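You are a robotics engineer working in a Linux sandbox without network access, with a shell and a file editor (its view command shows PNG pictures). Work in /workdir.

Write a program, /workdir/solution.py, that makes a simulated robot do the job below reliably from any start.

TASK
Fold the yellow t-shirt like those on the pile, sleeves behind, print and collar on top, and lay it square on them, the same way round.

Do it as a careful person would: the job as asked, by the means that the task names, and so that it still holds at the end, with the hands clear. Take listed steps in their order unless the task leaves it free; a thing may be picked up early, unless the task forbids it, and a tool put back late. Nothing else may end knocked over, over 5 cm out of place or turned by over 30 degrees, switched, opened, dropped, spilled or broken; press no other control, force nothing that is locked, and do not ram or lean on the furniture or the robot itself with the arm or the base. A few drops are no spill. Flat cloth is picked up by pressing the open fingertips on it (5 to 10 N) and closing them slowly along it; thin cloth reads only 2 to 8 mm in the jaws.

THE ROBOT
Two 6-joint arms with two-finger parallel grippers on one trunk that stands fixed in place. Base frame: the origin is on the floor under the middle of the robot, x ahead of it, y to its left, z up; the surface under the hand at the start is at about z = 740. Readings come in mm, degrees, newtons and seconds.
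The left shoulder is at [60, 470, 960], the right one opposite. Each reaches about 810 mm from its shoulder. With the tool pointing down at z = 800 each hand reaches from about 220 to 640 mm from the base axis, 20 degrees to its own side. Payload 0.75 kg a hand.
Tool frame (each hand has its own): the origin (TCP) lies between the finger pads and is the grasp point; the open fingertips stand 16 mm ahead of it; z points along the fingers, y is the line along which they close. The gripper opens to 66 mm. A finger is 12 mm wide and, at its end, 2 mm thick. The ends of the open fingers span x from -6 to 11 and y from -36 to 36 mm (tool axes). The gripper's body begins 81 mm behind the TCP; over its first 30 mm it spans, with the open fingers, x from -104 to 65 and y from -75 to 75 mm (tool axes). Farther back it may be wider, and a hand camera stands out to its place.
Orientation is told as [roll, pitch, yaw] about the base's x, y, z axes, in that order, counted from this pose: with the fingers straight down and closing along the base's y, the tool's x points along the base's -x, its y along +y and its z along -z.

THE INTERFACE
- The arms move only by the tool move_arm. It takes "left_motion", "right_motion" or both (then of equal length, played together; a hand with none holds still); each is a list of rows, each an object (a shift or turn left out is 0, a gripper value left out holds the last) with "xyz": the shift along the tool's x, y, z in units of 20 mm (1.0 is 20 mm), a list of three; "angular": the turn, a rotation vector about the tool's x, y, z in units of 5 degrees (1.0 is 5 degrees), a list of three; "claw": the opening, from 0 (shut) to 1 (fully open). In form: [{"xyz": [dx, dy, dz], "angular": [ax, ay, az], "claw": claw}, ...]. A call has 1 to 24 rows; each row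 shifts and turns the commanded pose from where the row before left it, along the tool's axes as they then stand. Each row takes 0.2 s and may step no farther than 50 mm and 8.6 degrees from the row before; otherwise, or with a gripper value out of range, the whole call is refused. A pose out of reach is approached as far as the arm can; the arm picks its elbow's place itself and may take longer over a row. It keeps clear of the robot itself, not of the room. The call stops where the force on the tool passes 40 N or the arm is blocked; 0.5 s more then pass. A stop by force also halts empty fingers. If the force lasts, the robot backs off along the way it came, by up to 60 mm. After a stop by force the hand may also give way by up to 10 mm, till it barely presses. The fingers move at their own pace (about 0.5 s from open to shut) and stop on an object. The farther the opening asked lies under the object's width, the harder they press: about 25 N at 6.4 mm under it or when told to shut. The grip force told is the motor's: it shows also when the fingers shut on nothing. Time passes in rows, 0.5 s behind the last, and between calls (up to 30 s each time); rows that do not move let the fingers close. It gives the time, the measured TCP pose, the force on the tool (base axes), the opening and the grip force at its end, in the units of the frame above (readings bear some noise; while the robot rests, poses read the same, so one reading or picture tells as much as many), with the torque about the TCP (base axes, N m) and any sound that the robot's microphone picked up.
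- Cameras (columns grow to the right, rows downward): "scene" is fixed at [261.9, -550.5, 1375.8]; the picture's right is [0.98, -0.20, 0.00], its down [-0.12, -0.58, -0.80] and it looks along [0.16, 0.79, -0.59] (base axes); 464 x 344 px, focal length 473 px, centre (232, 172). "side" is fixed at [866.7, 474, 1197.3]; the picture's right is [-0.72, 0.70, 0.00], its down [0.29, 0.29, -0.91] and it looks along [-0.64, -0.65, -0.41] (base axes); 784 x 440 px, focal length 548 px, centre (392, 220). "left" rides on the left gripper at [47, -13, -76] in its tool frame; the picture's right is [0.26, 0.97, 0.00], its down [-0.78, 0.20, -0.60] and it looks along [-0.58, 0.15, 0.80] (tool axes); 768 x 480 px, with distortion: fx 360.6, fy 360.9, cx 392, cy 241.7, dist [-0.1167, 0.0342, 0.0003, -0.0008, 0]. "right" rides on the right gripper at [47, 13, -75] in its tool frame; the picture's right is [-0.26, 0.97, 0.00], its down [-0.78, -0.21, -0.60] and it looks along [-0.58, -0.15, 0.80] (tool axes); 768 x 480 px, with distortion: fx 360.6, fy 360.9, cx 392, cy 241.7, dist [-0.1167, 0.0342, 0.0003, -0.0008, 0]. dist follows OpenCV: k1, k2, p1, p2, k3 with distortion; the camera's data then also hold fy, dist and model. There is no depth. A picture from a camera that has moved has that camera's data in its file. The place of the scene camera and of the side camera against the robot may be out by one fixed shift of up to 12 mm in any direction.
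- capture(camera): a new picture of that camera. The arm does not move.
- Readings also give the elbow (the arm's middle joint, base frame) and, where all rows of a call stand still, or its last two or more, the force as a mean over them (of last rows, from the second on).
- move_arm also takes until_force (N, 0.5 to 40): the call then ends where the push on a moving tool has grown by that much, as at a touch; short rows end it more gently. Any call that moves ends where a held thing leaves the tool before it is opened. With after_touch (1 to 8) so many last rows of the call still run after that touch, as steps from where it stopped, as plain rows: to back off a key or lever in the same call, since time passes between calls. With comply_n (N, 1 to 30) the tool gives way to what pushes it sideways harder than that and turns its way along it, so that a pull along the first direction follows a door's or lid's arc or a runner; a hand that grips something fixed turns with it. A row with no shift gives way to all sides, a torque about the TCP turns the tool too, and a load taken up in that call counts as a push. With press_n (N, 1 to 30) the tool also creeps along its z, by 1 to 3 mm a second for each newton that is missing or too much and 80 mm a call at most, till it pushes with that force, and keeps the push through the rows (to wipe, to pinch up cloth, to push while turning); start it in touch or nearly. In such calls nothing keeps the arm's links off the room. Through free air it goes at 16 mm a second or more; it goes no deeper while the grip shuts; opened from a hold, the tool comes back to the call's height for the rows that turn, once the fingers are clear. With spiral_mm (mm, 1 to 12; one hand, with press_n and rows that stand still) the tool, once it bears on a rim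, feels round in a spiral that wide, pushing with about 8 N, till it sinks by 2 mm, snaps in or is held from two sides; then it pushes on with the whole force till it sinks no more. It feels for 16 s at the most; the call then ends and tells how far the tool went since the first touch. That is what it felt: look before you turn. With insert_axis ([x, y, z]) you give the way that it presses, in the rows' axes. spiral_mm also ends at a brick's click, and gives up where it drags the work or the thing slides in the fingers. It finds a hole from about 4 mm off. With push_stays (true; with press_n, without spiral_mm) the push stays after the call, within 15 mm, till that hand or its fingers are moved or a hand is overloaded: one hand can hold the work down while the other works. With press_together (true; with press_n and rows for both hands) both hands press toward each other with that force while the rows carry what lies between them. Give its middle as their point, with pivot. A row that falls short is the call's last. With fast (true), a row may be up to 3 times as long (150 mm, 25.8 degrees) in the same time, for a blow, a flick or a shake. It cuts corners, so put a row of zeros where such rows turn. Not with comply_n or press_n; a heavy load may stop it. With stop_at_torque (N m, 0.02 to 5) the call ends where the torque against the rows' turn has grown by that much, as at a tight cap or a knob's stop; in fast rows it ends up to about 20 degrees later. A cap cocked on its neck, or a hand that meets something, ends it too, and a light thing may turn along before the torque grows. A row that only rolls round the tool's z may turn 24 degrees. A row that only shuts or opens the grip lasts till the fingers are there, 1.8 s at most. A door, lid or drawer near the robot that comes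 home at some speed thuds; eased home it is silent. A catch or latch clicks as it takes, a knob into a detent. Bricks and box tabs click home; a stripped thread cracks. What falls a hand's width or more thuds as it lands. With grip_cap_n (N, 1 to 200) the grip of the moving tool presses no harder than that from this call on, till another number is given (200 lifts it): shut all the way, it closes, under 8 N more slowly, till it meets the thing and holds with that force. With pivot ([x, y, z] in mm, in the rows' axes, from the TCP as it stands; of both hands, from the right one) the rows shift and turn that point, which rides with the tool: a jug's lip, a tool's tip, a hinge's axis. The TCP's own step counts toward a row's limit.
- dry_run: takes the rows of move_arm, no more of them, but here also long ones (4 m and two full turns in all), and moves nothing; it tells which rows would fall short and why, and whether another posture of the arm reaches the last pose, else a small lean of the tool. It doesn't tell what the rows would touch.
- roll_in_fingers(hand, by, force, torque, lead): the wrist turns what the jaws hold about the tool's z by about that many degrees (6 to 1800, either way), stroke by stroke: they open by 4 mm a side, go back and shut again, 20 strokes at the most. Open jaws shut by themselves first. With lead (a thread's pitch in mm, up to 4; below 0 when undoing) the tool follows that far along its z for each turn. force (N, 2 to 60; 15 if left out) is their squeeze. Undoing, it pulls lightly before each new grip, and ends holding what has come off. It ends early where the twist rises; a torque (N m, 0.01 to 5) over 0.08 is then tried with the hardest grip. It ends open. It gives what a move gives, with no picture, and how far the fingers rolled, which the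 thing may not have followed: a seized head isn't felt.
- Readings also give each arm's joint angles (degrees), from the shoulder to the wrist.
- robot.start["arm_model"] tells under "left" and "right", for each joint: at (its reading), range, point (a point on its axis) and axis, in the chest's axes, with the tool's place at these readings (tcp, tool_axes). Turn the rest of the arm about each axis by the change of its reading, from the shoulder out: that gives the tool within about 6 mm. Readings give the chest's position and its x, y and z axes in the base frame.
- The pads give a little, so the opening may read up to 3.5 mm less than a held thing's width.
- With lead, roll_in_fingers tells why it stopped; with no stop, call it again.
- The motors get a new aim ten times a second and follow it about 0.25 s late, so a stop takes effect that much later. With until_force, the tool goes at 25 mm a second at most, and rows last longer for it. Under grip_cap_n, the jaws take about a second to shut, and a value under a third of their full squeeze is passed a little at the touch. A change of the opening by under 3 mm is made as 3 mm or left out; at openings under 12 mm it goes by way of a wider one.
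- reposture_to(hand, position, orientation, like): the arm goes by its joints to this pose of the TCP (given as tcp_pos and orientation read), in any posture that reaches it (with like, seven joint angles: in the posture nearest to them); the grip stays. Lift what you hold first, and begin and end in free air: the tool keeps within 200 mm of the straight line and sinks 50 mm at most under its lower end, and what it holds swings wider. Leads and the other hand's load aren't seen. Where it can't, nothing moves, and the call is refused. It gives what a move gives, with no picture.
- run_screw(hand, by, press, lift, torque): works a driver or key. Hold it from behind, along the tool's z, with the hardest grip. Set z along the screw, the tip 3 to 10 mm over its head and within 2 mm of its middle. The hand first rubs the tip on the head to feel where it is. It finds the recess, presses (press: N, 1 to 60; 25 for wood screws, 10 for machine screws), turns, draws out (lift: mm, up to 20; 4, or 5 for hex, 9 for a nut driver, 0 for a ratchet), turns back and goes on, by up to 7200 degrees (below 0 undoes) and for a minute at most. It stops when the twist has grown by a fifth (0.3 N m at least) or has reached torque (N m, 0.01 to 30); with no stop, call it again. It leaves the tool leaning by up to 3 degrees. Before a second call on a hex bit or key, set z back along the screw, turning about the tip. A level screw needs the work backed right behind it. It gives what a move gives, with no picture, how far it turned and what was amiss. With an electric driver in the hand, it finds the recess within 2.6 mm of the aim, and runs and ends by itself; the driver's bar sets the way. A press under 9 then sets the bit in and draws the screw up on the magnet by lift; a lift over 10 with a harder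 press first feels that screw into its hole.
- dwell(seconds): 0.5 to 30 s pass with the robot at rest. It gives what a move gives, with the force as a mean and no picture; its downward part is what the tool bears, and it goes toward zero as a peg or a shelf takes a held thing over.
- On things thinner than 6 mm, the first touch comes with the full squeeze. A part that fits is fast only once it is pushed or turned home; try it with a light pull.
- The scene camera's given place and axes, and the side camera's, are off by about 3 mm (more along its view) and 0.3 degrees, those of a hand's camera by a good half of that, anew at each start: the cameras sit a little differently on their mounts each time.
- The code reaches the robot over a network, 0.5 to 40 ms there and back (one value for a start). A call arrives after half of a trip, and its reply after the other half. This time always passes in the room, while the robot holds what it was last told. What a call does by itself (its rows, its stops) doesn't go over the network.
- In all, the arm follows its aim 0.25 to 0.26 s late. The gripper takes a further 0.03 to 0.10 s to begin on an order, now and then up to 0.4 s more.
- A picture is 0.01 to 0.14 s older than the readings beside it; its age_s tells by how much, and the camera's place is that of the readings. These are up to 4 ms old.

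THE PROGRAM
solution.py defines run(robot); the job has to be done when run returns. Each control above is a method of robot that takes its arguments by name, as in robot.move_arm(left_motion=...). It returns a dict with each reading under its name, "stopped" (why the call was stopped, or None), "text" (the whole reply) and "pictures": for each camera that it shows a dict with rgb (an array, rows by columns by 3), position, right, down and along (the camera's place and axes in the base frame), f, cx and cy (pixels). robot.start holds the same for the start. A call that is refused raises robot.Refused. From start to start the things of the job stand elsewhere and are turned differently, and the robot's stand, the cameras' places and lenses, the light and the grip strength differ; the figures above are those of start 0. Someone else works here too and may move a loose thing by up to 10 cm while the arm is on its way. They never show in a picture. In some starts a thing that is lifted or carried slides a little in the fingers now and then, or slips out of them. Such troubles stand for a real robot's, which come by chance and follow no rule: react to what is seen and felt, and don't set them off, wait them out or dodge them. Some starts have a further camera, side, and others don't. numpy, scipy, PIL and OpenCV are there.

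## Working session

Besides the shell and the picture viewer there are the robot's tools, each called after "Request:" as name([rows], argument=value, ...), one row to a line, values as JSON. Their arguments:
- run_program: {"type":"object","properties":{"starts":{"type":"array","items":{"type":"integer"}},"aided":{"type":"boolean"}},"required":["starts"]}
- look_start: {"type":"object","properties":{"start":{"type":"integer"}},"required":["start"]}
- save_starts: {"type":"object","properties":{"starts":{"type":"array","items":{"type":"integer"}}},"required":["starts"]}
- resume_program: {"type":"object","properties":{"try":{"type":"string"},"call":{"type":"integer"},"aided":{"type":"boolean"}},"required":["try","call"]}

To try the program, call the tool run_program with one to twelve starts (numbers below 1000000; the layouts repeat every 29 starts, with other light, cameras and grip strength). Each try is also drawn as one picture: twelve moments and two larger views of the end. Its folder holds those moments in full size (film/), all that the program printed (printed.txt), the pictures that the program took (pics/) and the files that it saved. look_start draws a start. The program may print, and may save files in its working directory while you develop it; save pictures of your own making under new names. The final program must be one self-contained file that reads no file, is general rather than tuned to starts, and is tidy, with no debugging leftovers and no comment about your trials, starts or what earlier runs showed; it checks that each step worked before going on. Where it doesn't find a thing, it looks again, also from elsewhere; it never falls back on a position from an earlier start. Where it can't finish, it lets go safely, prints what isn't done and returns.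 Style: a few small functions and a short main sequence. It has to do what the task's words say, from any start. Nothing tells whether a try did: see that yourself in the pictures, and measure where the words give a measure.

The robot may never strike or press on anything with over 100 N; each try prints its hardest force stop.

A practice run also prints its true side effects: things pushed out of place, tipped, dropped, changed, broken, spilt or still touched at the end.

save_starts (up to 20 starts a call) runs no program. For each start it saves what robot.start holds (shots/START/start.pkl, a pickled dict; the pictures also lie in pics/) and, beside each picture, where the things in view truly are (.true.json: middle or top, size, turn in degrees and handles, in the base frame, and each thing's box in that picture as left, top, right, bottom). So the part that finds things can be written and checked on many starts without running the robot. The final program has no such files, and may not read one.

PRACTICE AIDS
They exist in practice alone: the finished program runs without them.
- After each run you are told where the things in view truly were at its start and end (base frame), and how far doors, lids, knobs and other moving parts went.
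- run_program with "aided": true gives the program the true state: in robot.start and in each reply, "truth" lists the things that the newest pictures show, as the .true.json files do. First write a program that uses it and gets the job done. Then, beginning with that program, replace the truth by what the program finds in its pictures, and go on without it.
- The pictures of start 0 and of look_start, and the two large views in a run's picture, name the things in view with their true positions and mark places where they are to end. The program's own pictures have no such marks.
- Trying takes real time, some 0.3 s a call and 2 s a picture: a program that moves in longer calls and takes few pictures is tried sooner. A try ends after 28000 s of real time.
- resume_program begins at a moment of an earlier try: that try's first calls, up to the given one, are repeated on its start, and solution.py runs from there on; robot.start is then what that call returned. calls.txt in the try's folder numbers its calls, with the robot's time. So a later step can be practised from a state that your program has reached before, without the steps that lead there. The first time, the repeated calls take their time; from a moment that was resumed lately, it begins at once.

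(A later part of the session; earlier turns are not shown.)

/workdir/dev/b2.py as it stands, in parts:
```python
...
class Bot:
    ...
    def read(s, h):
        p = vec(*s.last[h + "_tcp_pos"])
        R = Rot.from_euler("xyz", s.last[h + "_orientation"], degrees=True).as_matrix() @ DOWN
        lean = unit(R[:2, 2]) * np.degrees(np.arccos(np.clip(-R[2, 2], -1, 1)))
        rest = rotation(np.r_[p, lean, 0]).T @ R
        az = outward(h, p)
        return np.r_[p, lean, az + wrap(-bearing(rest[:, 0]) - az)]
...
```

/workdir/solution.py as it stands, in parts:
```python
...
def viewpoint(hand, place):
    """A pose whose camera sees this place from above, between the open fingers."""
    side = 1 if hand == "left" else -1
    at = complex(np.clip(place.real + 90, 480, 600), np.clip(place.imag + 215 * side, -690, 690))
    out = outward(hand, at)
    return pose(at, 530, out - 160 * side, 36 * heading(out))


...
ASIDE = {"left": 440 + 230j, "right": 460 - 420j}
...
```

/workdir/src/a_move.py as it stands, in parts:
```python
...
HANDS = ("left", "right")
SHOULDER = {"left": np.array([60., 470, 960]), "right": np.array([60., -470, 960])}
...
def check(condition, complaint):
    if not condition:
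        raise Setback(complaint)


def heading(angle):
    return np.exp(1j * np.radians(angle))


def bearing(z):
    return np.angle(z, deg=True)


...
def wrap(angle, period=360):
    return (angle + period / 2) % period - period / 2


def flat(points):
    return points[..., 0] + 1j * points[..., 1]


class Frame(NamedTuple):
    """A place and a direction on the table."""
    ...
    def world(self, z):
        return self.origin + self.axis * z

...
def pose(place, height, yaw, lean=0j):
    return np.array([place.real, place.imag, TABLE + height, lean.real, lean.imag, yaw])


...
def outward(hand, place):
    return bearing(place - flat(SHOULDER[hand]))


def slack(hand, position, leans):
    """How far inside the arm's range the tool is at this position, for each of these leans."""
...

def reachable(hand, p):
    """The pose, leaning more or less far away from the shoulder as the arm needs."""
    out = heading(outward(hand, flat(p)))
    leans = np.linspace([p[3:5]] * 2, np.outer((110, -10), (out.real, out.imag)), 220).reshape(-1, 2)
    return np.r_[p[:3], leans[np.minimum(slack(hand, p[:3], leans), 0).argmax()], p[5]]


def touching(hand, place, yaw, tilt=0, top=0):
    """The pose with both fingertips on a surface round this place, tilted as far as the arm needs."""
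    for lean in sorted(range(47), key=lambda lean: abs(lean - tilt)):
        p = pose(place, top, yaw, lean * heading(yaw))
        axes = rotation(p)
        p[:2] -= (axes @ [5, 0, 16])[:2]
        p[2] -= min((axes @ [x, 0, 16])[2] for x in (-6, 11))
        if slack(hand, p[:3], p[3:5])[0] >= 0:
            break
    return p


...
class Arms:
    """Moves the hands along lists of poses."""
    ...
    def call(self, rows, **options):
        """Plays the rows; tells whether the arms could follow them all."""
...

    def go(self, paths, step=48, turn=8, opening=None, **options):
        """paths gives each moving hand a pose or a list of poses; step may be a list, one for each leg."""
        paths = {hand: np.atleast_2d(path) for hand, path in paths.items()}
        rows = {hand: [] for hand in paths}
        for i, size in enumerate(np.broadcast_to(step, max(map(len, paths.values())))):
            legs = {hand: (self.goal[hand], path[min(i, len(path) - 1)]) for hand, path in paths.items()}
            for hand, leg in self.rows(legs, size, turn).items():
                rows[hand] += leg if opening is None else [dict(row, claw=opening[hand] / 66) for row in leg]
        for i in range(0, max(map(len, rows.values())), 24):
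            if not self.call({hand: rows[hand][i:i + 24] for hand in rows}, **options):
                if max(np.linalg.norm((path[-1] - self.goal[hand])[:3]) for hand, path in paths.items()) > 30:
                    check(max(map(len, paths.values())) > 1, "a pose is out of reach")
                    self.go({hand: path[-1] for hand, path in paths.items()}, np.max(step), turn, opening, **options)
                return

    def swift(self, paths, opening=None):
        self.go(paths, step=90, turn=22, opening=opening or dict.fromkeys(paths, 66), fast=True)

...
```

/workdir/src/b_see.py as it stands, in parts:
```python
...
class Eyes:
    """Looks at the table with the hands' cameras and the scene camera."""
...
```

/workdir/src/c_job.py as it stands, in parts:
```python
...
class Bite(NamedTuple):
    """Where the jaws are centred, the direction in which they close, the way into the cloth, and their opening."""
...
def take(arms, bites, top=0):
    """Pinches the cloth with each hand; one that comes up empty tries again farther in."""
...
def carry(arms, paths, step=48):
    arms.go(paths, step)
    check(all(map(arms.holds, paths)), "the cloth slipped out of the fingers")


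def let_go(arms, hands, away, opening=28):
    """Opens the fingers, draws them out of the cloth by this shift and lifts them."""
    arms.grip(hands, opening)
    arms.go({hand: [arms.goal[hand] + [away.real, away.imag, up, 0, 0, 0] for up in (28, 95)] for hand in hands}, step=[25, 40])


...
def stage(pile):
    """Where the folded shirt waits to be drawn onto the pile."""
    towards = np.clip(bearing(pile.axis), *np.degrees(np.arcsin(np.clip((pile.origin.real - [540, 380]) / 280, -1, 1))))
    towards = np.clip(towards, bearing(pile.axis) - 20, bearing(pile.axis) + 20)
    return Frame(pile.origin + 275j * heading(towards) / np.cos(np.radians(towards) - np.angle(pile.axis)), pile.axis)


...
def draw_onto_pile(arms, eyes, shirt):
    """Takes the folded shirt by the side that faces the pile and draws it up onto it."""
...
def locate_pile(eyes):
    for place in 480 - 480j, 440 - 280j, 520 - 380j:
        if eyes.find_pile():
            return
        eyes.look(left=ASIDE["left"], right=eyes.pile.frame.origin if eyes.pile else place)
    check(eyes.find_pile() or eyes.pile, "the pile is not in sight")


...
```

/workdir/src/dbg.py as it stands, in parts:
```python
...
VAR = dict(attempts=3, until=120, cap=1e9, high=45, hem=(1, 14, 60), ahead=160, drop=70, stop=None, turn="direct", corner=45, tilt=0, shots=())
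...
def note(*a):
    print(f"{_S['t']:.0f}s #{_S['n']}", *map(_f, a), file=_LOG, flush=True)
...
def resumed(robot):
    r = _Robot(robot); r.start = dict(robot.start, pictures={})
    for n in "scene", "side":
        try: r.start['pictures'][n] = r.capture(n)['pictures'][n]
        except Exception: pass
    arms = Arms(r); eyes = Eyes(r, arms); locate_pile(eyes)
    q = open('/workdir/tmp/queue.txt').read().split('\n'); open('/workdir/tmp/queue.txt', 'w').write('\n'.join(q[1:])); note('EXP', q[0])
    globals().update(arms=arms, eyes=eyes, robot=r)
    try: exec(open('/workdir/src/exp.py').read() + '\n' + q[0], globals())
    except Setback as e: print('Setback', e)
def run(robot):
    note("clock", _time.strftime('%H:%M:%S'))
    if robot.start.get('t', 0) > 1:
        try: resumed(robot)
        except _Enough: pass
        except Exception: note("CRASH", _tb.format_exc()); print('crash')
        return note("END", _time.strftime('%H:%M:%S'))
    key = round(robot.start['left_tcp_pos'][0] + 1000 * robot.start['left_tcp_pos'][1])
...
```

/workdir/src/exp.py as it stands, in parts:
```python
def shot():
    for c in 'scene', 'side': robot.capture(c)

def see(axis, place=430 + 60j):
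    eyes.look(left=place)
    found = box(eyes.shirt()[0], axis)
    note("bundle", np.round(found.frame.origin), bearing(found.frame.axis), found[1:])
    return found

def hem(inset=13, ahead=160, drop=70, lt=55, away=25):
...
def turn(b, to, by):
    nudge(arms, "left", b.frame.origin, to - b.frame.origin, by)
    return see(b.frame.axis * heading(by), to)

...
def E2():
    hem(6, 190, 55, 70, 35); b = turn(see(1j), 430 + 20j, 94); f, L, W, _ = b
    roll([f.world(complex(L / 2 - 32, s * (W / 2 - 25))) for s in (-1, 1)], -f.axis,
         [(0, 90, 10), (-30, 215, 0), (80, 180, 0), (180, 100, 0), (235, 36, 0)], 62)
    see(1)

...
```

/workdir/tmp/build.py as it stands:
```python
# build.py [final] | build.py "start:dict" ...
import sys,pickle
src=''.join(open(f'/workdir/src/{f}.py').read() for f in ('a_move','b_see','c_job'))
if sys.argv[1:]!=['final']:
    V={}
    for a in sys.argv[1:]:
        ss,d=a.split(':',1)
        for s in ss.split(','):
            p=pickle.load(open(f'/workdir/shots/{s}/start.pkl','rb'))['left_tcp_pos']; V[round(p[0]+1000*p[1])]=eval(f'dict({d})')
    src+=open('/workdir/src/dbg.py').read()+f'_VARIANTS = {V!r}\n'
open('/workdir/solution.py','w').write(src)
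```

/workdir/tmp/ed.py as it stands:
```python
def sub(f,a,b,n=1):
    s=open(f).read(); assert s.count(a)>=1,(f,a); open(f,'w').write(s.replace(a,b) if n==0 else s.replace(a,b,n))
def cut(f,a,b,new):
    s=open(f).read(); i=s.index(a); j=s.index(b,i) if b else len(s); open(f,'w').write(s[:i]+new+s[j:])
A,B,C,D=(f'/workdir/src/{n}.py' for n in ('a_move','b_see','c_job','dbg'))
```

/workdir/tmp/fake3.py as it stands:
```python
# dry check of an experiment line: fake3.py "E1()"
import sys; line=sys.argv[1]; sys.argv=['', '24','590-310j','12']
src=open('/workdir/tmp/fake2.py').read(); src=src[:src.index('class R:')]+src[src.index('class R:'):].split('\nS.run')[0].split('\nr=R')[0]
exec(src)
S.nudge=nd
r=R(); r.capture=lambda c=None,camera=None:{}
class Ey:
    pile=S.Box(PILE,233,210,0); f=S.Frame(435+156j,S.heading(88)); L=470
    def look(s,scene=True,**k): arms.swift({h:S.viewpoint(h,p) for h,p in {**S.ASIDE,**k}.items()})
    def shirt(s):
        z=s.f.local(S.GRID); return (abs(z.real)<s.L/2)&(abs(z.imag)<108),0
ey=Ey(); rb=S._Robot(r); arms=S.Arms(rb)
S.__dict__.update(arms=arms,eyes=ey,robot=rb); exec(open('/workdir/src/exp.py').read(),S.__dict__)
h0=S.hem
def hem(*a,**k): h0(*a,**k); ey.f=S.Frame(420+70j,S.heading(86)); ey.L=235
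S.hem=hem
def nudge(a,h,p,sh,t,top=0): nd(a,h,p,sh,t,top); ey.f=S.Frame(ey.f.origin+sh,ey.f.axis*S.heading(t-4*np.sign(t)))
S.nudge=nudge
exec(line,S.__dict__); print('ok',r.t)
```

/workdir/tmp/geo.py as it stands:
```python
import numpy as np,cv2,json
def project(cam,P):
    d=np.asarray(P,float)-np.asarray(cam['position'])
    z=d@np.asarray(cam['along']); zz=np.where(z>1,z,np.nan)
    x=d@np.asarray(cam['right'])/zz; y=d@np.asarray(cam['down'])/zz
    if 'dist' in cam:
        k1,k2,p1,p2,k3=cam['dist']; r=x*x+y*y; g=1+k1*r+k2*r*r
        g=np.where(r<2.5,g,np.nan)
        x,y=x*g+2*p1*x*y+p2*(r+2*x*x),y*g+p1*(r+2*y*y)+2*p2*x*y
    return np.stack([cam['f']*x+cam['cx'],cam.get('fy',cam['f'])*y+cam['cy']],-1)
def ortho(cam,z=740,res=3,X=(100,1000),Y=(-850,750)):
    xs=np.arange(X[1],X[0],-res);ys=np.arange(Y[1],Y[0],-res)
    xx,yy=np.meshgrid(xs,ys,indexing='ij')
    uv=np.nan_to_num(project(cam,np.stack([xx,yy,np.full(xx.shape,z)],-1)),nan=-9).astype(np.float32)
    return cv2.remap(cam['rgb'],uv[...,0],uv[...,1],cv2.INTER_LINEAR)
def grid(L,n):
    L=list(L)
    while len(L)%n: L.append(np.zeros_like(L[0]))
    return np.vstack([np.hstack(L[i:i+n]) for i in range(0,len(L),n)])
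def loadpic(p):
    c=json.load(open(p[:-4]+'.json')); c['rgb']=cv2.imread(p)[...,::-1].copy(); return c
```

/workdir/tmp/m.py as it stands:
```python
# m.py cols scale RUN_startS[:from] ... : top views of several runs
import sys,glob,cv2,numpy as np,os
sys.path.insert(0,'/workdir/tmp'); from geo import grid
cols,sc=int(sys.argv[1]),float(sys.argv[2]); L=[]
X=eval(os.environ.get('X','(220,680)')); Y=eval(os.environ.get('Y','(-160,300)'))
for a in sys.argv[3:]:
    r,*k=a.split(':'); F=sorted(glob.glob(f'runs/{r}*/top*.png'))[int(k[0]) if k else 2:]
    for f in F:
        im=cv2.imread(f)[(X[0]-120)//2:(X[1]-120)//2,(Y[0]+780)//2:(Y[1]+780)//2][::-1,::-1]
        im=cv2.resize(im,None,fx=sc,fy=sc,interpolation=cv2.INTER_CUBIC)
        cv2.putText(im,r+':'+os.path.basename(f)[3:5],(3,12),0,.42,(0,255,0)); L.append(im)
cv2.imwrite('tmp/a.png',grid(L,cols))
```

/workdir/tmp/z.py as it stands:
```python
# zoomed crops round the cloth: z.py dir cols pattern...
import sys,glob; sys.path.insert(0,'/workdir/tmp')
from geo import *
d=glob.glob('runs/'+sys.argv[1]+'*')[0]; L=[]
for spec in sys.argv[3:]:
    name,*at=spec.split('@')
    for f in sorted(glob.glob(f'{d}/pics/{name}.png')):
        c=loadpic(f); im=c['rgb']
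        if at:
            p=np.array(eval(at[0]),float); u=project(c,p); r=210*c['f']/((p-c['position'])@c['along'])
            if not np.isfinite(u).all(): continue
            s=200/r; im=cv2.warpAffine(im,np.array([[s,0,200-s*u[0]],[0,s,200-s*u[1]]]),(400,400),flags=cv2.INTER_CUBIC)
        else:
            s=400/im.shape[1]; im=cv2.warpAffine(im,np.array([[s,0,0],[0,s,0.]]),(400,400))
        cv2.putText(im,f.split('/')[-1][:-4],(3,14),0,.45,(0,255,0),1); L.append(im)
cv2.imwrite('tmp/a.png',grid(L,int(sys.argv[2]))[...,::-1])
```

View /workdir/tmp/a.png

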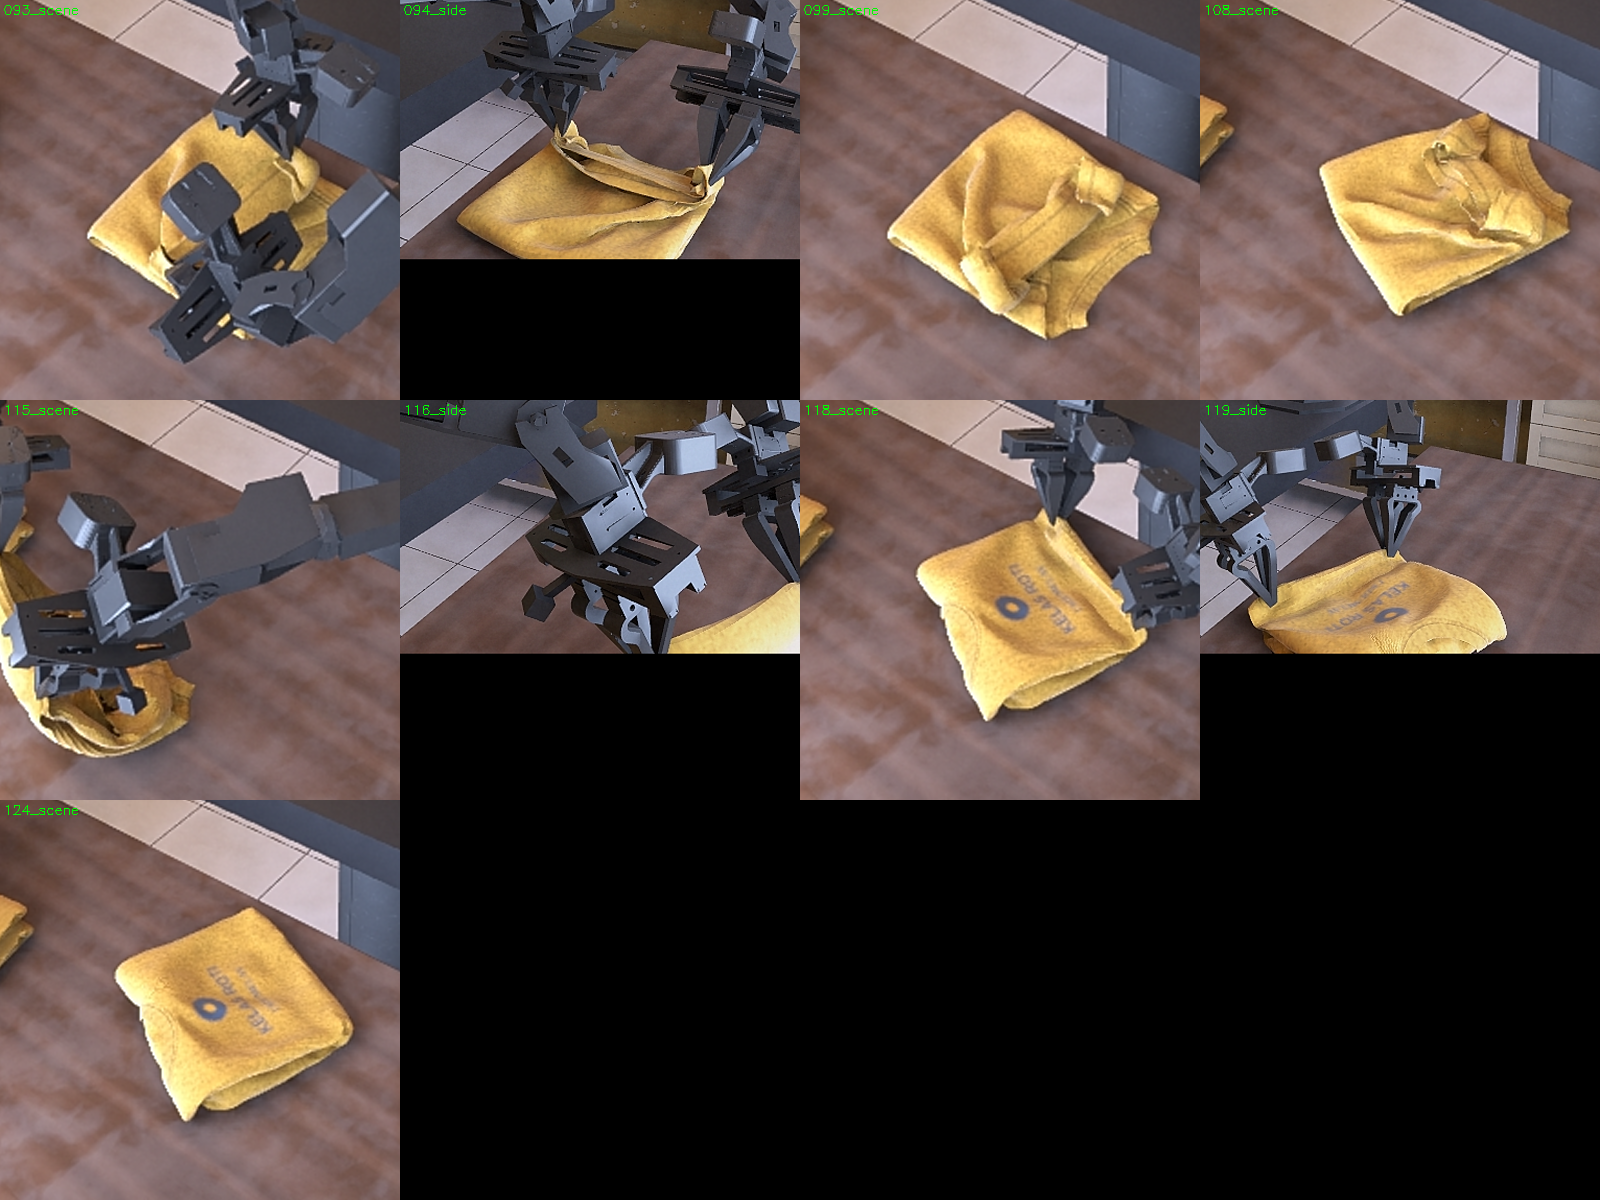

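```bash
cd /workdir; python3 - <<'E'
exec(open('/workdir/tmp/ed.py').read())
cut(A,"def reachable","def touching",'''def reachable(hand, p):
    """The pose, leaning more or less far away from the shoulder and drawn back towards it as the arm needs."""
    out = heading(outward(hand, flat(p)))
    way = np.array([out.real, out.imag])
    leans = np.linspace([p[3:5]] * 2, np.outer((110, -10), way), 220).reshape(-1, 2)
    for back in range(0, 100, 3):
        position = p[:3] - back * np.r_[way, 0]
        room = np.minimum(slack(hand, position, leans), 0)
        if room.max() == 0:
            break
    return np.r_[position, leans[room.argmax()], p[5]]


''')
s=open('/workdir/src/exp.py').read()
s+='''
def spot(pile):
    for place in np.linspace(stage(pile).origin, 430 + 1j * max(stage(pile).origin.imag, 0), 20):
        goal = Frame(place, pile.axis)
        if all(abs(goal.world(150 + 85j * s) - flat(SHOULDER[hand])) < 715 for hand, s in zip(HANDS, (1, -1))): break
    return goal

def wheel(b, H=220, twist=0, step=35, deep=10):
    f, L, W, _ = b
    half, goal = W / 2 - 25, spot(eyes.pile.frame)
    poses = take(arms, {hand: Bite(f.world(complex(deep - L / 2, s * half)), f.axis, f.axis, 50, 20) for hand, s in zip(HANDS, (-1, 1))})
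    by = bearing(-goal.axis / f.axis * heading(-90)) + 90
    F, apex = f.world(deep - L / 2), goal.world(160)
    way = [(F + 10 - 15 * f.axis, 60, .1, 0), ((F + apex) / 2 - 25 * f.axis, 140, .55, 0), (apex, H, 1, 15), (goal.world(100), H, 1, 20),
           (goal.world(0), .65 * H, 1, 20), (goal.world(-75), 75, 1, 22), (goal.world(-115), 32, 1, 22)]
    paths = {}
    for hand, s in zip(HANDS, (-1, 1)):
        off = poses[hand][5] - bearing(-1j * s * f.axis)
        off = wrap(off)
        paths[hand] = []
        for place, h, k, lean in way:
            out = 1j * s * f.axis * heading(k * by)
            yaw = poses[hand][5] + k * (wrap(bearing(1j * s * goal.axis) - outward(hand, goal.origin)) + outward(hand, goal.origin) - poses[hand][5])
            paths[hand].append(pose(place + half * out, h, yaw, (1 - k) * flat(poses[hand][3:]) + k * (-20 * out + lean * goal.axis)))
    note("goal", goal.origin, by)
    if twist: carry(arms, paths, step)
    else:
        carry(arms, {h: p[:3] for h, p in paths.items()}, step); shot()
        carry(arms, {h: p[3:] for h, p in paths.items()}, step)
    shot()
    let_go(arms, HANDS, -30 * goal.axis, 36)
    return see(goal.axis, goal.origin + 60j)

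def E4(H=220, twist=0, step=35, climb=False, **k):
    hem(**k); b = wheel(see(1j), H, twist, step)
    if climb:
        draw_onto_pile(arms, eyes, b); eyes.look(right=eyes.pile.frame.origin); shot()
'''
open('/workdir/src/exp.py','w').write(s)
E
python3 tmp/build.py; for e in "E4(climb=True)" "E2()"; do python3 tmp/fake3.py "$e" 2>&1 | tail -3; grep '!!' tmp/f/log.txt | cut -c1-150 | head -8; grep 'goal' tmp/f/log.txt; grep ' \. ' tmp/f/log.txt | sed -n 24,42p | cut -c1-70; done
```

```text
    towards = np.clip(bearing(pile.axis), *np.degrees(np.arcsin(np.clip((pile.origin.real - [540, 380]) / 280, -1, 1))))
                                                                         ~~~~~~~~~~~~~~~~~^~~~~~~~~~~~
TypeError: unsupported operand type(s) for -: 'float' and 'list'
ok 42.4
28s #17   . left 9 [ 520.  235. 1270.   38.  -19. -187.] err [ 0. -0. 
28s #17   . right 9 [ 550. -635. 1270.   41.  -14.  141.] err [0. 0. 0
30s #18   . left 9 [351. 109. 849.  -1. -20. -94.] err [-0.  0. -0.] F
30s #18   . right 9 [340. -57. 849.   1.  20.  86.] err [-0. -0. -0.] 
31s #19   . left 2 [351. 109. 787.  -1. -20. -94.] err [-0.  0. -0.] F
31s #19   . right 2 [340. -57. 787.   1.  20.  86.] err [-0. -0. -0.] 
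32s #20   . left 2 [351. 109. 756.  -1. -20. -94.] err [-0.  0. -0.] F
32s #20   . right 2 [340. -57. 756.   1.  20.  86.] err [-0. -0. -0.] 
34s #21   . left 1 [351. 109. 756.  -1. -20. -94.] err [-0.  0. -0.] F
34s #21   . right 1 [340. -57. 756.   1.  20.  86.] err [-0. -0. -0.] 
36s #22   . left 7 [321. 110. 955.  -1. -20. -94.] err [-0.  0. -0.] F
36s #22   . right 7 [310. -54. 955.   1.  20.  86.] err [-0. -0. -0.] 
38s #25   . left 11 [586.  92. 776.   4. -23. -94.] err [-0.  0. -0.] 
38s #25   . right 11 [574. -73. 776.   5.  22.  86.] err [-0. -0. -0.]
39s #28   . left 1 [586.  92. 776.   4. -23. -94.] err [-0.  0. -0.] F
39s #28   . right 1 [574. -73. 776.   5.  22.  86.] err [-0. -0. -0.] 
40s #29   . left 4 [621.  89. 871.  15. -27. -94.] err [-0.  0. -0.] F
40s #29   . right 4 [609. -75. 871.  14.  26.  86.] err [-0. -0. -0.] 
42s #30   . left 8 [ 520.  275. 1270.   37.  -16. -183.] err [ 0. -0. 
```

```bash
cd /workdir; sed -i 's/(pile.origin.real - \[540, 380\])/(pile.origin.real - np.array([540, 380]))/' src/c_job.py; python3 tmp/build.py; for e in "E4(climb=True)"; do python3 tmp/fake3.py "$e" 2>&1 | tail -3; grep '!!' tmp/f/log.txt | cut -c1-150 | head -8; grep 'goal' tmp/f/log.txt; grep ' \. ' tmp/f/log.txt | sed -n 19,42p | cut -c1-70; done
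```

```text
ok 47.0
17s #11   !! close [492.5  -6.2 896.1] [354.2 -97.9 895.6] 142.4
17s #11   !! close [489.1 -41.3 849.4] [329.8 -30.8 848.8] 101.9
19s #12   !! close [489.1 -41.3 818.4] [329.8 -30.8 817.8] 101.9
19s #12   !! close [489.1 -41.3 787.4] [329.8 -30.8 786.8] 101.9
20s #13   !! close [489.1 -41.3 771.9] [329.8 -30.8 771.3] 101.9
20s #13   !! close [489.1 -41.3 756.4] [329.8 -30.8 755.8] 101.9
21s #14   !! close [489.1 -41.3 756.4] [329.8 -30.8 755.8] 101.9
22s #15   !! close [496.2 -41.7 778.2] [334.8 -45.9 777.9] 114.2
22s #15 goal (489.52984922506727-23.742289883170404j) 106.0
19s #12   . left 9 [489. -41. 849.  37.  -6.  -9.] err [-0.  0. -0.] F
19s #12   . right 9 [330. -31. 849.  20.  -1.  -4.] err [-0. -0. -0.] 
20s #13   . left 2 [489. -41. 787.  37.  -6.  -9.] err [-0.  0. -0.] F
20s #13   . right 2 [330. -31. 787.  20.  -1.  -4.] err [-0. -0. -0.] 
21s #14   . left 2 [489. -41. 756.  37.  -6.  -9.] err [-0.  0. -0.] F
21s #14   . right 2 [330. -31. 756.  20.  -1.  -4.] err [-0. -0. -0.] 
22s #15   . left 1 [489. -41. 756.  37.  -6.  -9.] err [-0.  0. -0.] F
22s #15   . right 1 [330. -31. 756.  20.  -1.  -4.] err [-0. -0. -0.] 
26s #16   . left 16 [629.  90. 960.  27. -22. -78.] err [-0.  0. -0.] 
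26s #16   . right 16 [663. -71. 960.  34.  34. 102.] err [-0. -0. -0.]
29s #19   . left 12 [360.  33. 772.  26. -15. -78.] err [-0.  0. -0.] 
29s #19   . right 12 [ 394. -128.  772.   17.   24.  102.] err [-0. -0
30s #22   . left 1 [360.  33. 772.  26. -15. -78.] err [-0.  0. -0.] F
30s #22   . right 1 [ 394. -128.  772.   17.   24.  102.] err [-0. -0.
31s #23   . left 4 [331.  27. 867.  26. -15. -78.] err [-0.  0. -0.] F
31s #23   . right 4 [ 365. -134.  867.   17.   24.  102.] err [-0. -0.
33s #24   . left 8 [ 580.  251. 1270.   48.  -20. -183.] err [ 0. -0. 
33s #24   . right 8 [ 550. -635. 1270.   41.  -14.  141.] err [0. 0. 0
36s #25   . right 9 [470. -38. 846.   2.   1.  -4.] err [-0. -0. -0.] 
36s #26   . right 2 [470. -38. 784.   1.  -0.  -4.] err [-0. -0. -0.] 
37s #27   . right 2 [470. -38. 753.   1.  -0.  -4.] err [-0. -0. -0.] 
39s #28   . right 1 [470. -38. 753.   1.  -0.  -4.] err [-0. -0. -0.] 
43s #29   . right 16 [ 664. -405.  815.    4.   30.   -4.] err [-0. -0
43s #30   . right 1 [ 664. -405.  815.    4.   30.   -4.] err [-0. -0.
```

```bash
cd /workdir; cat >> src/exp.py <<'E'

def E5(H=220, twist=0, step=35, climb=False, by=110, **k):
    hem(**k); b = wheel(turn(see(1j), 410 + 20j, by), H, twist, step)
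    if climb:
        draw_onto_pile(arms, eyes, b); eyes.look(right=eyes.pile.frame.origin); shot()
E
sed -i 's/turn(see(1j), 430 + 20j, 94)/turn(see(1j), 430 + 20j, 118)/' src/exp.py; sed -i 's/t-4\*np.sign(t)/.75*t/' tmp/fake3.py
for e in "E5(climb=True)" "E2()" "E3()"; do python3 tmp/fake3.py "$e" 2>&1 | tail -3; grep '!!' tmp/f/log.txt | cut -c1-150 | head -8; grep 'goal' tmp/f/log.txt; done;  printf 'E5(225,climb=True)\nE2()\nE3()\n' > tmp/queue.txt
```

```text
ok 56.6
34s #21 goal (489.52984922506727-23.742289883170404j) 23.5
ok 43.2
ok 31.4
28s #22   !! path right [289.2 -12.9 802.   26.3  18.2  86. ] 18.5 [ 172.4 -118.   818.1]
```

Request:
resume_program(try="027_start19", call=59)

```text
start 19: the program ran to its end; ended at 177 s after 56 calls; force stops 0; side effects: none; picture: runs/036_start19/film.png
truly, at the start (base frame, mm): yellow t-shirt middle [471.0, 334.0, 777.0], its own corners (two of the hem, then the upper outer ends) [[444.0, 373.0, 741.0], [482.0, 339.0, 742.0], [451.0, 230.0, 741.0], [449.0, 298.0, 741.0]], the middle of its top edge [465.0, 301.0, 801.0], 16% lying open; folded yellow t-shirt middle [583.0, -320.0, 771.0], turned -78.0 degrees; folded yellow t-shirt middle [594.0, -307.0, 750.0], turned -81.0 degrees
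truly, at the end (base frame, mm): yellow t-shirt middle [586.0, -303.0, 793.0], its own corners (two of the hem, then the upper outer ends) [[661.0, -179.0, 742.0], [670.0, -376.0, 802.0], [618.0, -278.0, 801.0], [628.0, -288.0, 797.0]], the middle of its top edge [677.0, -296.0, 787.0], 30% lying open
```

Request:
resume_program(try="027_start19", call=59)

```text
start 19: the program ran to its end; ended at 127 s after 19 calls; force stops 0; side effects: none; picture: runs/037_start19/film.png
truly, at the start (base frame, mm): yellow t-shirt middle [471.0, 334.0, 777.0], its own corners (two of the hem, then the upper outer ends) [[444.0, 373.0, 741.0], [482.0, 339.0, 742.0], [451.0, 230.0, 741.0], [449.0, 298.0, 741.0]], the middle of its top edge [465.0, 301.0, 801.0], 16% lying open; folded yellow t-shirt middle [583.0, -320.0, 771.0], turned -78.0 degrees; folded yellow t-shirt middle [594.0, -307.0, 750.0], turned -81.0 degrees
truly, at the end (base frame, mm): yellow t-shirt middle [423.0, 79.0, 754.0], its own corners (two of the hem, then the upper outer ends) [[513.0, 130.0, 803.0], [377.0, 196.0, 761.0], [456.0, 106.0, 746.0], [441.0, 114.0, 756.0]], the middle of its top edge [428.0, 196.0, 742.0], 28% lying open
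Setback a pose is out of reach
```

Request:
resume_program(try="027_start19", call=59)

```text
start 19: the program ran to its end; ended at 127 s after 19 calls; force stops 0; side effects: none; picture: runs/038_start19/film.png
truly, at the start (base frame, mm): yellow t-shirt middle [471.0, 334.0, 777.0], its own corners (two of the hem, then the upper outer ends) [[444.0, 373.0, 741.0], [482.0, 339.0, 742.0], [451.0, 230.0, 741.0], [449.0, 298.0, 741.0]], the middle of its top edge [465.0, 301.0, 801.0], 16% lying open; folded yellow t-shirt middle [583.0, -320.0, 771.0], turned -78.0 degrees; folded yellow t-shirt middle [594.0, -307.0, 750.0], turned -81.0 degrees
truly, at the end (base frame, mm): yellow t-shirt middle [425.0, 79.0, 753.0], its own corners (two of the hem, then the upper outer ends) [[523.0, 128.0, 802.0], [370.0, 192.0, 763.0], [458.0, 107.0, 747.0], [443.0, 116.0, 755.0]], the middle of its top edge [430.0, 198.0, 742.0], 28% lying open; folded yellow t-shirt middle [583.0, -320.0, 771.0], turned -78.0 degrees; folded yellow t-shirt middle [594.0, -307.0, 750.0], turned -81.0 degrees
Setback a pose is out of reach
```

```bash
cd /workdir; cat > tmp/rs.sh <<'E'
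for r in "$@"; do d=$(ls -d runs/${r}_*); grep -v "STEP\|  \. \|truth\|LOOK\|END\|VAR\|clock\|left edge" $d/log.txt | cut -c1-150; grep " 1 \[" $d/log.txt | awk '$NF<12{printf "%s %s; ", $4, $NF}'; echo; done
E
sh tmp/rs.sh 036 037 038; X='(220,760)' Y='(-480,280)' python3 tmp/m.py 4 1.25 036 037 038
```

```text
106s #5 EXP E5(225,climb=True)
130s #21 bundle (417+71j) 86.1 (238.7 224.8 6.3)
143s #29 bundle (416+26j) 179.3 (231.3 219.7 5.5)
151s #33 goal (503.3317228349082-36.34769698960632j) 10.8
161s #44 bundle (503-48j) 8.9 (244.8 241.5 10.9)
left 4.0; right 5.0; left 2.0; right 5.9; right 5.9; 
106s #5 EXP E2()
127s #19 !! None ['right hand out of reach, approached as far as the arm can: row 2 (row 2: the arm is stretched; short by 11.0 mm and 2.0 degrees)']
left 4.0; right 5.0; 
106s #5 EXP E3()
127s #19 !! None ['right hand out of reach, approached as far as the arm can: row 2 (row 2: the arm is stretched; short by 11.0 mm and 2.0 degrees)']
left 4.0; right 5.0; 
```

View /workdir/tmp/a.png

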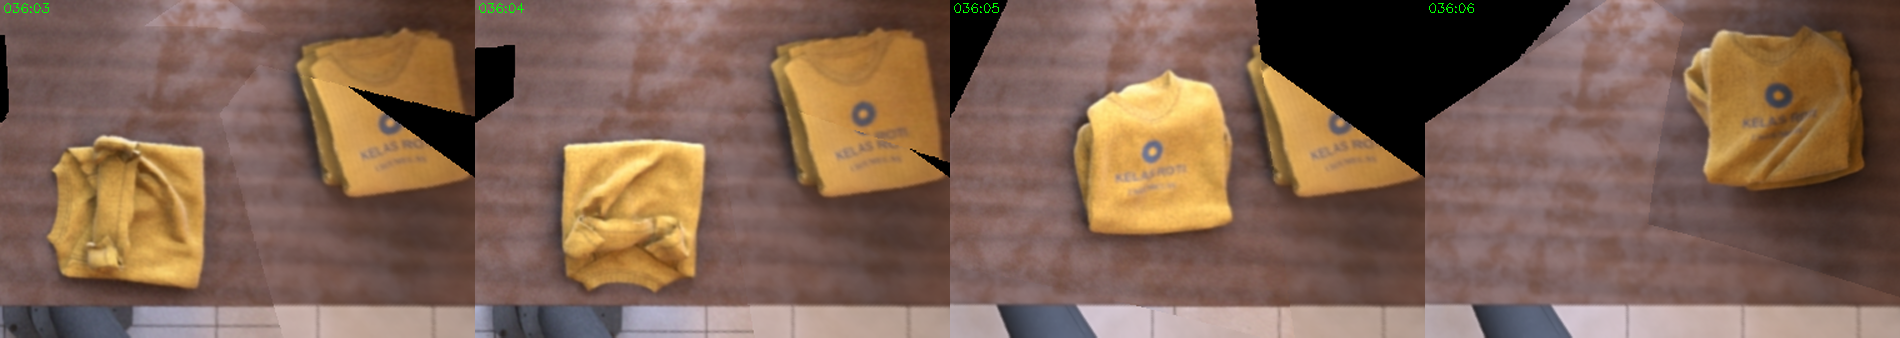

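```bash
cd /workdir; tail -9 runs/037_start19/log.txt | cut -c1-200; ls runs/036_start19/pics | grep png | tr '\n' ' '; grep " \. " runs/036_start19/log.txt | tail -24 | cut -c1-120;  python3 tmp/z.py 036_start19 4 '11[3-9]_s*@560,-20,830' '12[0-5]_s*@500,-40,790' '12[0-5]_left@500,-40,760' '13*@590,-290,790' '14*@590,-290,790'
```

```text
123s #14   . right 20 [342. 138. 795.  10.  20.  88.] err [4. 5. 8.] F [1. 2. 2.] w 5.0
124s #17   . left 1 [521. 133. 795.  -2. -65. -92.] err [ 9.  1. -0.] F [-1.  1.  2.] w 39.6
124s #17   . right 1 [342. 138. 795.  10.  20.  88.] err [6. 5. 6.] F [3. 4. 3.] w 39.9
126s #18   . left 4 [522. 168. 890.  -2. -70. -92.] err [ 10.   2. -11.] F [ 8. -3. -4.] w 39.6
126s #18   . right 4 [343. 173. 890.  14.  32.  88.] err [  4.   4. -16.] F [ 6. 15. -1.] w 39.9
127s #19 !! None ['right hand out of reach, approached as far as the arm can: row 2 (row 2: the arm is stretched; short by 11.0 mm and 2.0 degrees)']
127s #19   . left 11 [ 530.  189.  949.    3.  -59. -108.] err [0. 0. 0.] F [ 9. -2. -2.] w 65.7
127s #19   . right 11 [382.  47. 952.  10.   6.  98.] err [0. 0. 0.] F [-3. -6. -0.] w 65.7
127s #19 END 19:03:17
077_scene.png 078_side.png 080_left.png 081_right.png 084_left.png 085_right.png 086_scene.png 093_scene.png 094_side.png 098_left.png 099_scene.png 107_left.png 108_scene.png 115_scene.png 116_side.png 118_scene.png 119_side.png 123_left.png 124_scene.png 134_right.png 135_scene.png 136_scene.png 137_side.png 147s #31   . right 2 [521. -60. 787.   0.  20.  89.] err [ 4. 14. 11.] F [1. 1. 3.] w 50.5
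148s #32   . left 3 [512. 105. 751.  -0. -20. -91.] err [17.  7. 15.] F [ 2.  1. 12.] w 50.2
148s #32   . right 3 [516. -72. 745.   0.  20.  89.] err [ 5. 17. 16.] F [3. 3. 7.] w 50.5
151s #33   . left 1 [512. 105. 751.  -0. -20. -91.] err [16.  2. 14.] F [ 2. -1.  9.] w 2.0
151s #33   . right 1 [516. -72. 745.   0.  20.  89.] err [ 6. 17. 16.] F [-8. -5.  8.] w 5.9
153s #34   . left 9 [646.  75. 965.  33. -26. -80.] err [  7.   3. -23.] F [ 16. -10.  -0.] w 2.0
153s #34   . right 9 [676. -92. 965.  35.  32. 100.] err [  3.  14. -12.] F [-4. -2. -4.] w 5.6
156s #37   . left 12 [375.  27. 772.  25. -16. -80.] err [10.  7.  3.] F [ 1. -1.  4.] w 2.0
156s #37   . right 12 [ 405. -140.  772.   18.   24.  100.] err [10. 12.  9.] F [2. 2. 2.] w 5.6
157s #40   . left 1 [375.  27. 772.  25. -16. -80.] err [9. 9. 1.] F [ 0. -1.  2.] w 36.0
157s #40   . right 1 [ 405. -140.  772.   18.   24.  100.] err [ 9. 11.  8.] F [ 2. -0.  0.] w 35.6
159s #41   . left 4 [346.  22. 867.  25. -16. -80.] err [  3.  11. -16.] F [ 0. -0. -4.] w 36.0
159s #41   . right 4 [ 376. -145.  867.   18.   24.  100.] err [ 3.  5. -6.] F [ 1. -1. -5.] w 35.6
161s #42   . left 8 [ 593.  239. 1270.   51.  -22. -183.] err [  8.   2. -10.] F [ 5. -2.  3.] w 66.0
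161s #42   . right 8 [ 550. -635. 1270.   41.  -14.  141.] err [10.  2. -3.] F [-8.  3. -9.] w 65.3
164s #45   . right 8 [ 539. -152.  846.    0.    0.    9.] err [-3. 12.  3.] F [-12.  -7.  -0.] w 55.4
165s #46   . right 2 [ 539. -152.  784.    0.    0.    9.] err [ 4. 14.  9.] F [1. 2. 2.] w 55.4
166s #47   . right 3 [ 534. -164.  744.    0.    0.    9.] err [ 6. 17. 14.] F [8. 6. 9.] w 55.4
168s #48   . right 1 [ 534. -164.  744.    0.    0.    9.] err [ 4. 21. 16.] F [5. 5. 9.] w 5.9
171s #49   . right 13 [ 611. -429.  815.   -5.   30.    9.] err [ 6. 13.  1.] F [-15.   1.   1.] w 5.6
172s #50   . right 1 [ 611. -429.  815.   -5.   30.    9.] err [ 8. 14.  2.] F [-6.  0.  2.] w 33.7
174s #51   . right 4 [ 617. -463.  910.   -5.   30.    9.] err [ 9. 13. -3.] F [-16.   2.  -0.] w 33.7
176s #52   . left 8 [ 530.  445. 1270.   36.   -2. -163.] err [10. -2. -4.] F [10. -1. 10.] w 66.0
176s #52   . right 8 [ 600. -535. 1270.   47.   -6.  153.] err [ 17.   5. -12.] F [ 2.  0. -1.] w 66.0
```

View /workdir/tmp/a.png

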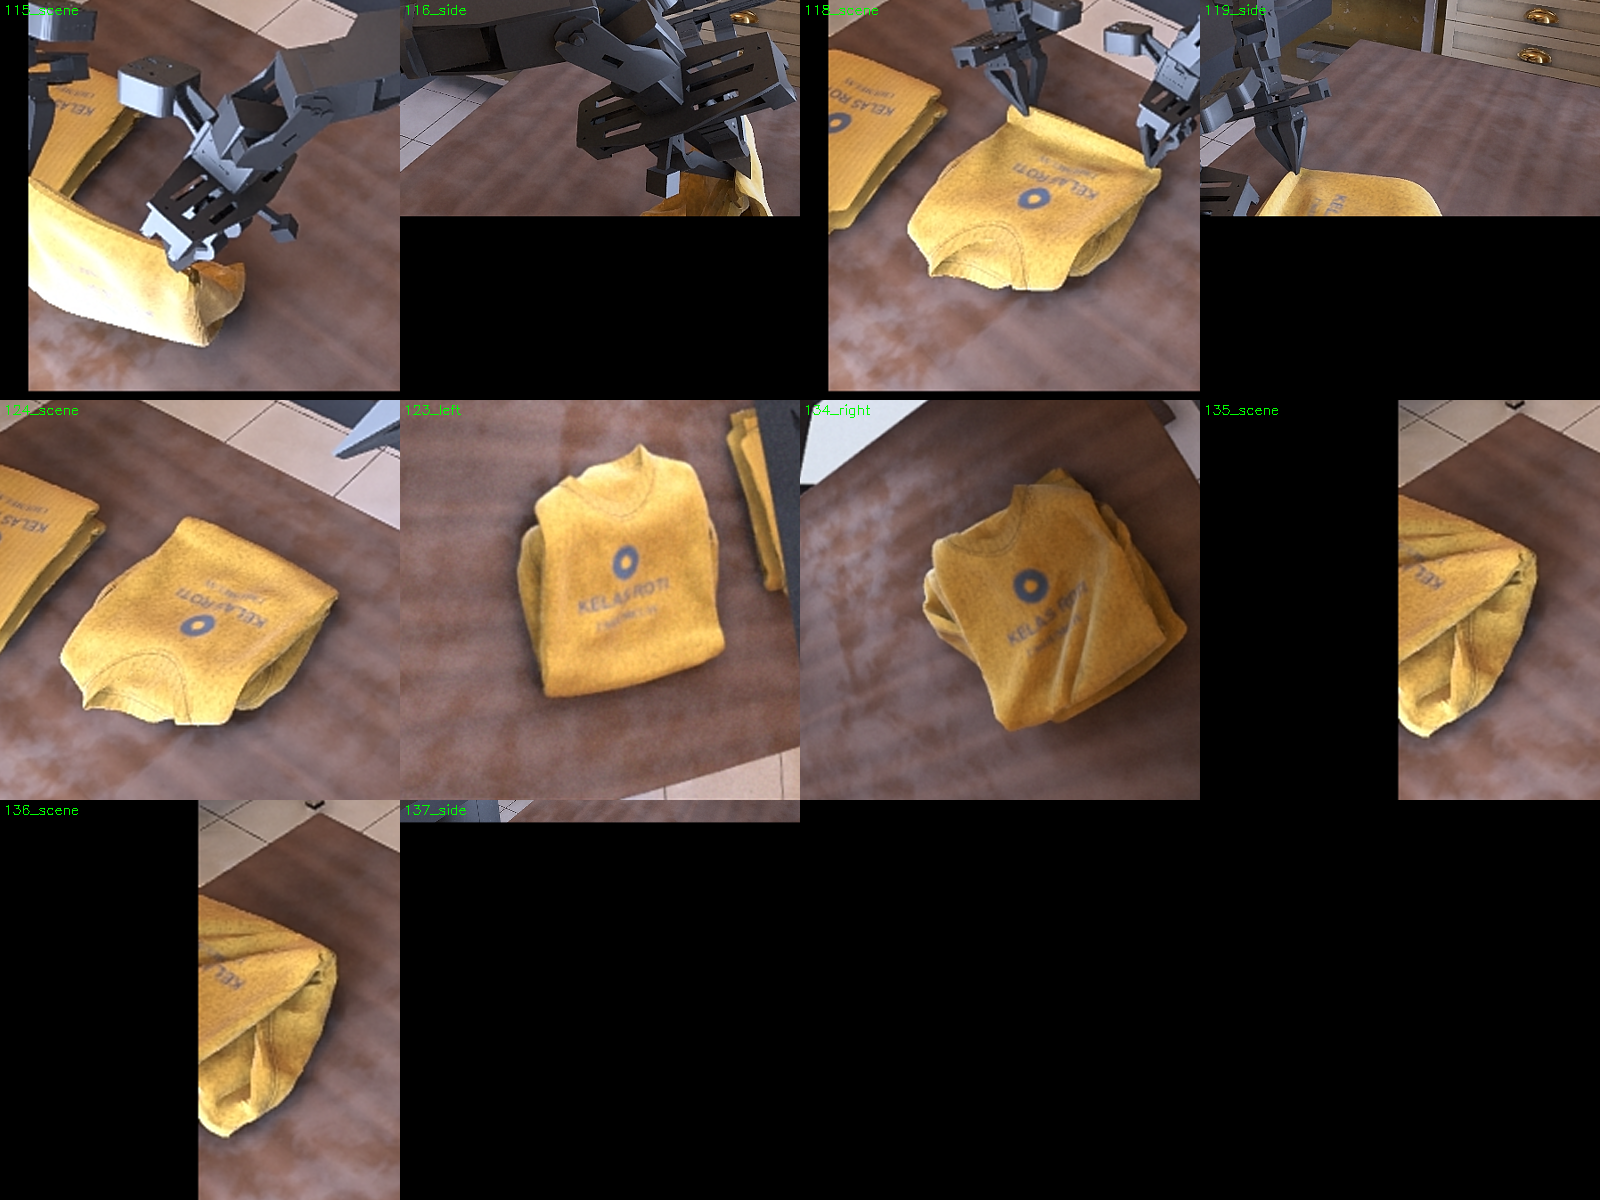

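```bash
cd /workdir/tmp/f; python3 - <<'E'
import sys; sys.path.insert(0,'/workdir')
import solution as S, numpy as np
a=np.array([343,173,890,0,0,88.]); b=S.viewpoint('right',S.ASIDE['right'])
for p in np.linspace(a,b,13)[:6]:
    q=S.reachable('right',p); print(p,q,S.slack('right',q[:3],q[3:5]))
E
cd /workdir; python3 - <<'E'
import pickle,numpy as np
for s in (19,0,1,2,4):
    p=pickle.load(open(f'shots/{s}/start.pkl','rb')); print(s,p['chest position'],p['chest axes'], p['arm_model']['right']['joints'][0] if 'joints' in p['arm_model']['right'] else list(p['arm_model']['right'])[:4])
E
```

```text
[343. 173. 890.   0.   0.  88.] [343.  173.  890.   14.2  32.2  88. ] [0.3]
[360.2 105.7 921.7   2.8  -1.   92.4] [360.2 105.7 921.7  12.1  17.9  92.4] [0.3]
[377.5  38.3 953.3   5.7  -1.9  96.9] [377.5  38.3 953.3  10.    5.9  96.9] [0.2]
[394.8 -29.  985.    8.5  -2.9 101.3] [394.8 -29.  985.    8.5  -2.9 101.3] [6.8]
[ 412.   -96.3 1016.7   11.4   -3.8  105.8] [ 412.   -96.3 1016.7   11.4   -3.8  105.8] [37.2]
[ 429.2 -163.7 1048.3   14.2   -4.8  110.2] [ 429.2 -163.7 1048.3   14.2   -4.8  110.2] [60.2]
19 [0.1, 0.1, 959.9] [[1.0, 0.0, 0.0], [0.0, 1.0, 0.0], [0.0, 0.0, 1.0]] ['at', 'range', 'point', 'axis']
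0 [-0.0, -0.1, 960.1] [[1.0, 0.0, 0.0], [0.0, 1.0, 0.0], [0.0, 0.0, 1.0]] ['at', 'range', 'point', 'axis']
1 [0.0, 0.0, 959.8] [[1.0, 0.0, 0.0], [0.0, 1.0, 0.0], [0.0, 0.0, 1.0]] ['at', 'range', 'point', 'axis']
2 [0.0, 0.0, 959.9] [[1.0, 0.0, 0.0], [0.0, 1.0, 0.0], [0.0, 0.0, 1.0]] ['at', 'range', 'point', 'axis']
4 [-0.1, 0.1, 959.9] [[1.0, 0.0004, 0.0], [-0.0004, 1.0, 0.0], [0.0, 0.0, 1.0]] ['at', 'range', 'point', 'axis']
```

```bash
cd /workdir; python3 - <<'E'
exec(open('/workdir/tmp/ed.py').read())
sub(D,"""    arms = Arms(r); eyes = Eyes(r, arms); locate_pile(eyes)
    q = open('/workdir/tmp/queue.txt').read().split('\\n'); open('/workdir/tmp/queue.txt', 'w').write('\\n'.join(q[1:])); note('EXP', q[0])
""","""    q = open('/workdir/tmp/queue.txt').read().split('\\n'); open('/workdir/tmp/queue.txt', 'w').write('\\n'.join(q[1:])); note('EXP', q[0])
    arms = Arms(r); import re, glob
    for hand in HANDS:  # the commanded pose of the earlier try
        for f in glob.glob('/workdir/runs/' + q[0].split('#')[1].strip() + '*/log.txt'):
            P = [np.array(m.split(), float) for m in re.findall(r'\\. ' + hand + r' \\d+ \\[([^]]*)\\] err \\[([^]]*)\\]', open(f).read()) for m in [m[0] + ' ' + m[1]]]
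            p = min(P, key=lambda p: np.linalg.norm(p[:3] + p[6:] - arms.goal[hand][:3]))
            note('sync', hand, p, arms.goal[hand]); arms.goal[hand] = arms.sent[hand] = p[:6]
    eyes = Eyes(r, arms); locate_pile(eyes)
""")
cut(A,"    def go(self","    def swift",'''    def go(self, paths, step=48, turn=8, opening=None, retries=2, **options):
        """paths gives each moving hand a pose or a list of poses; step may be a list, one for each leg."""
        paths = {hand: np.atleast_2d(path) for hand, path in paths.items()}
        rows = {hand: [] for hand in paths}
        for i, size in enumerate(np.broadcast_to(step, max(map(len, paths.values())))):
            legs = {hand: (self.goal[hand], path[min(i, len(path) - 1)]) for hand, path in paths.items()}
            for hand, leg in self.rows(legs, size, turn).items():
                rows[hand] += leg if opening is None else [dict(row, claw=opening[hand] / 66) for row in leg]
        for i in range(0, max(map(len, rows.values())), 24):
            if not self.call({hand: rows[hand][i:i + 24] for hand in rows}, **options):
                if max(np.linalg.norm((path[-1] - self.goal[hand])[:3]) for hand, path in paths.items()) > 30:
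                    check(retries, "a pose is out of reach")
                    self.go({hand: path[-1] for hand, path in paths.items()}, np.max(step), turn, opening, retries - 1, **options)
                return

''')
s=open('/workdir/src/exp.py').read()
s=s.replace("def E5(H=220, twist=0, step=35, climb=False, by=110, **k):\n    hem(**k); b = wheel(turn(see(1j), 410 + 20j, by), H, twist, step)","def E5(H=220, twist=0, step=35, climb=False, by=110, deep=10, **k):\n    hem(**k); b = wheel(turn(see(1j), 410 + 20j, by), H, twist, step, deep)")
s=s.replace("f.axis, f.axis, 50, 20) for hand, s in zip(HANDS, (-1, 1))})\n    by","f.axis, f.axis, 40 + deep, 20) for hand, s in zip(HANDS, (-1, 1))})\n    by")
open('/workdir/src/exp.py','w').write(s)
E
python3 tmp/build.py; for e in "E5(205,1,45,deep=22,climb=True)" "E2()" "E3()"; do python3 tmp/fake3.py "$e" 2>&1 | tail -3; done;  printf 'E5(205,1,45,deep=22,climb=True) # 027_start19\nE2() # 027_start19\nE3() # 027_start19\n' > tmp/queue.txt
```

```text
ok 55.900000000000006
ok 43.2
ok 31.4
```

Request:
resume_program(try="027_start19", call=59)

```text
start 19: the program ran to its end; ended at 175 s after 53 calls; force stops 0; side effects: none; picture: runs/039_start19/film.png
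truly, at the start (base frame, mm): yellow t-shirt middle [471.0, 334.0, 777.0], its own corners (two of the hem, then the upper outer ends) [[444.0, 373.0, 741.0], [482.0, 339.0, 742.0], [451.0, 230.0, 741.0], [449.0, 298.0, 741.0]], the middle of its top edge [465.0, 301.0, 801.0], 16% lying open; folded yellow t-shirt middle [583.0, -320.0, 771.0], turned -78.0 degrees; folded yellow t-shirt middle [594.0, -307.0, 750.0], turned -81.0 degrees
truly, at the end (base frame, mm): yellow t-shirt middle [572.0, -303.0, 795.0], its own corners (two of the hem, then the upper outer ends) [[625.0, -179.0, 742.0], [635.0, -372.0, 805.0], [593.0, -288.0, 792.0], [605.0, -249.0, 799.0]], the middle of its top edge [656.0, -297.0, 783.0], 29% lying open
```

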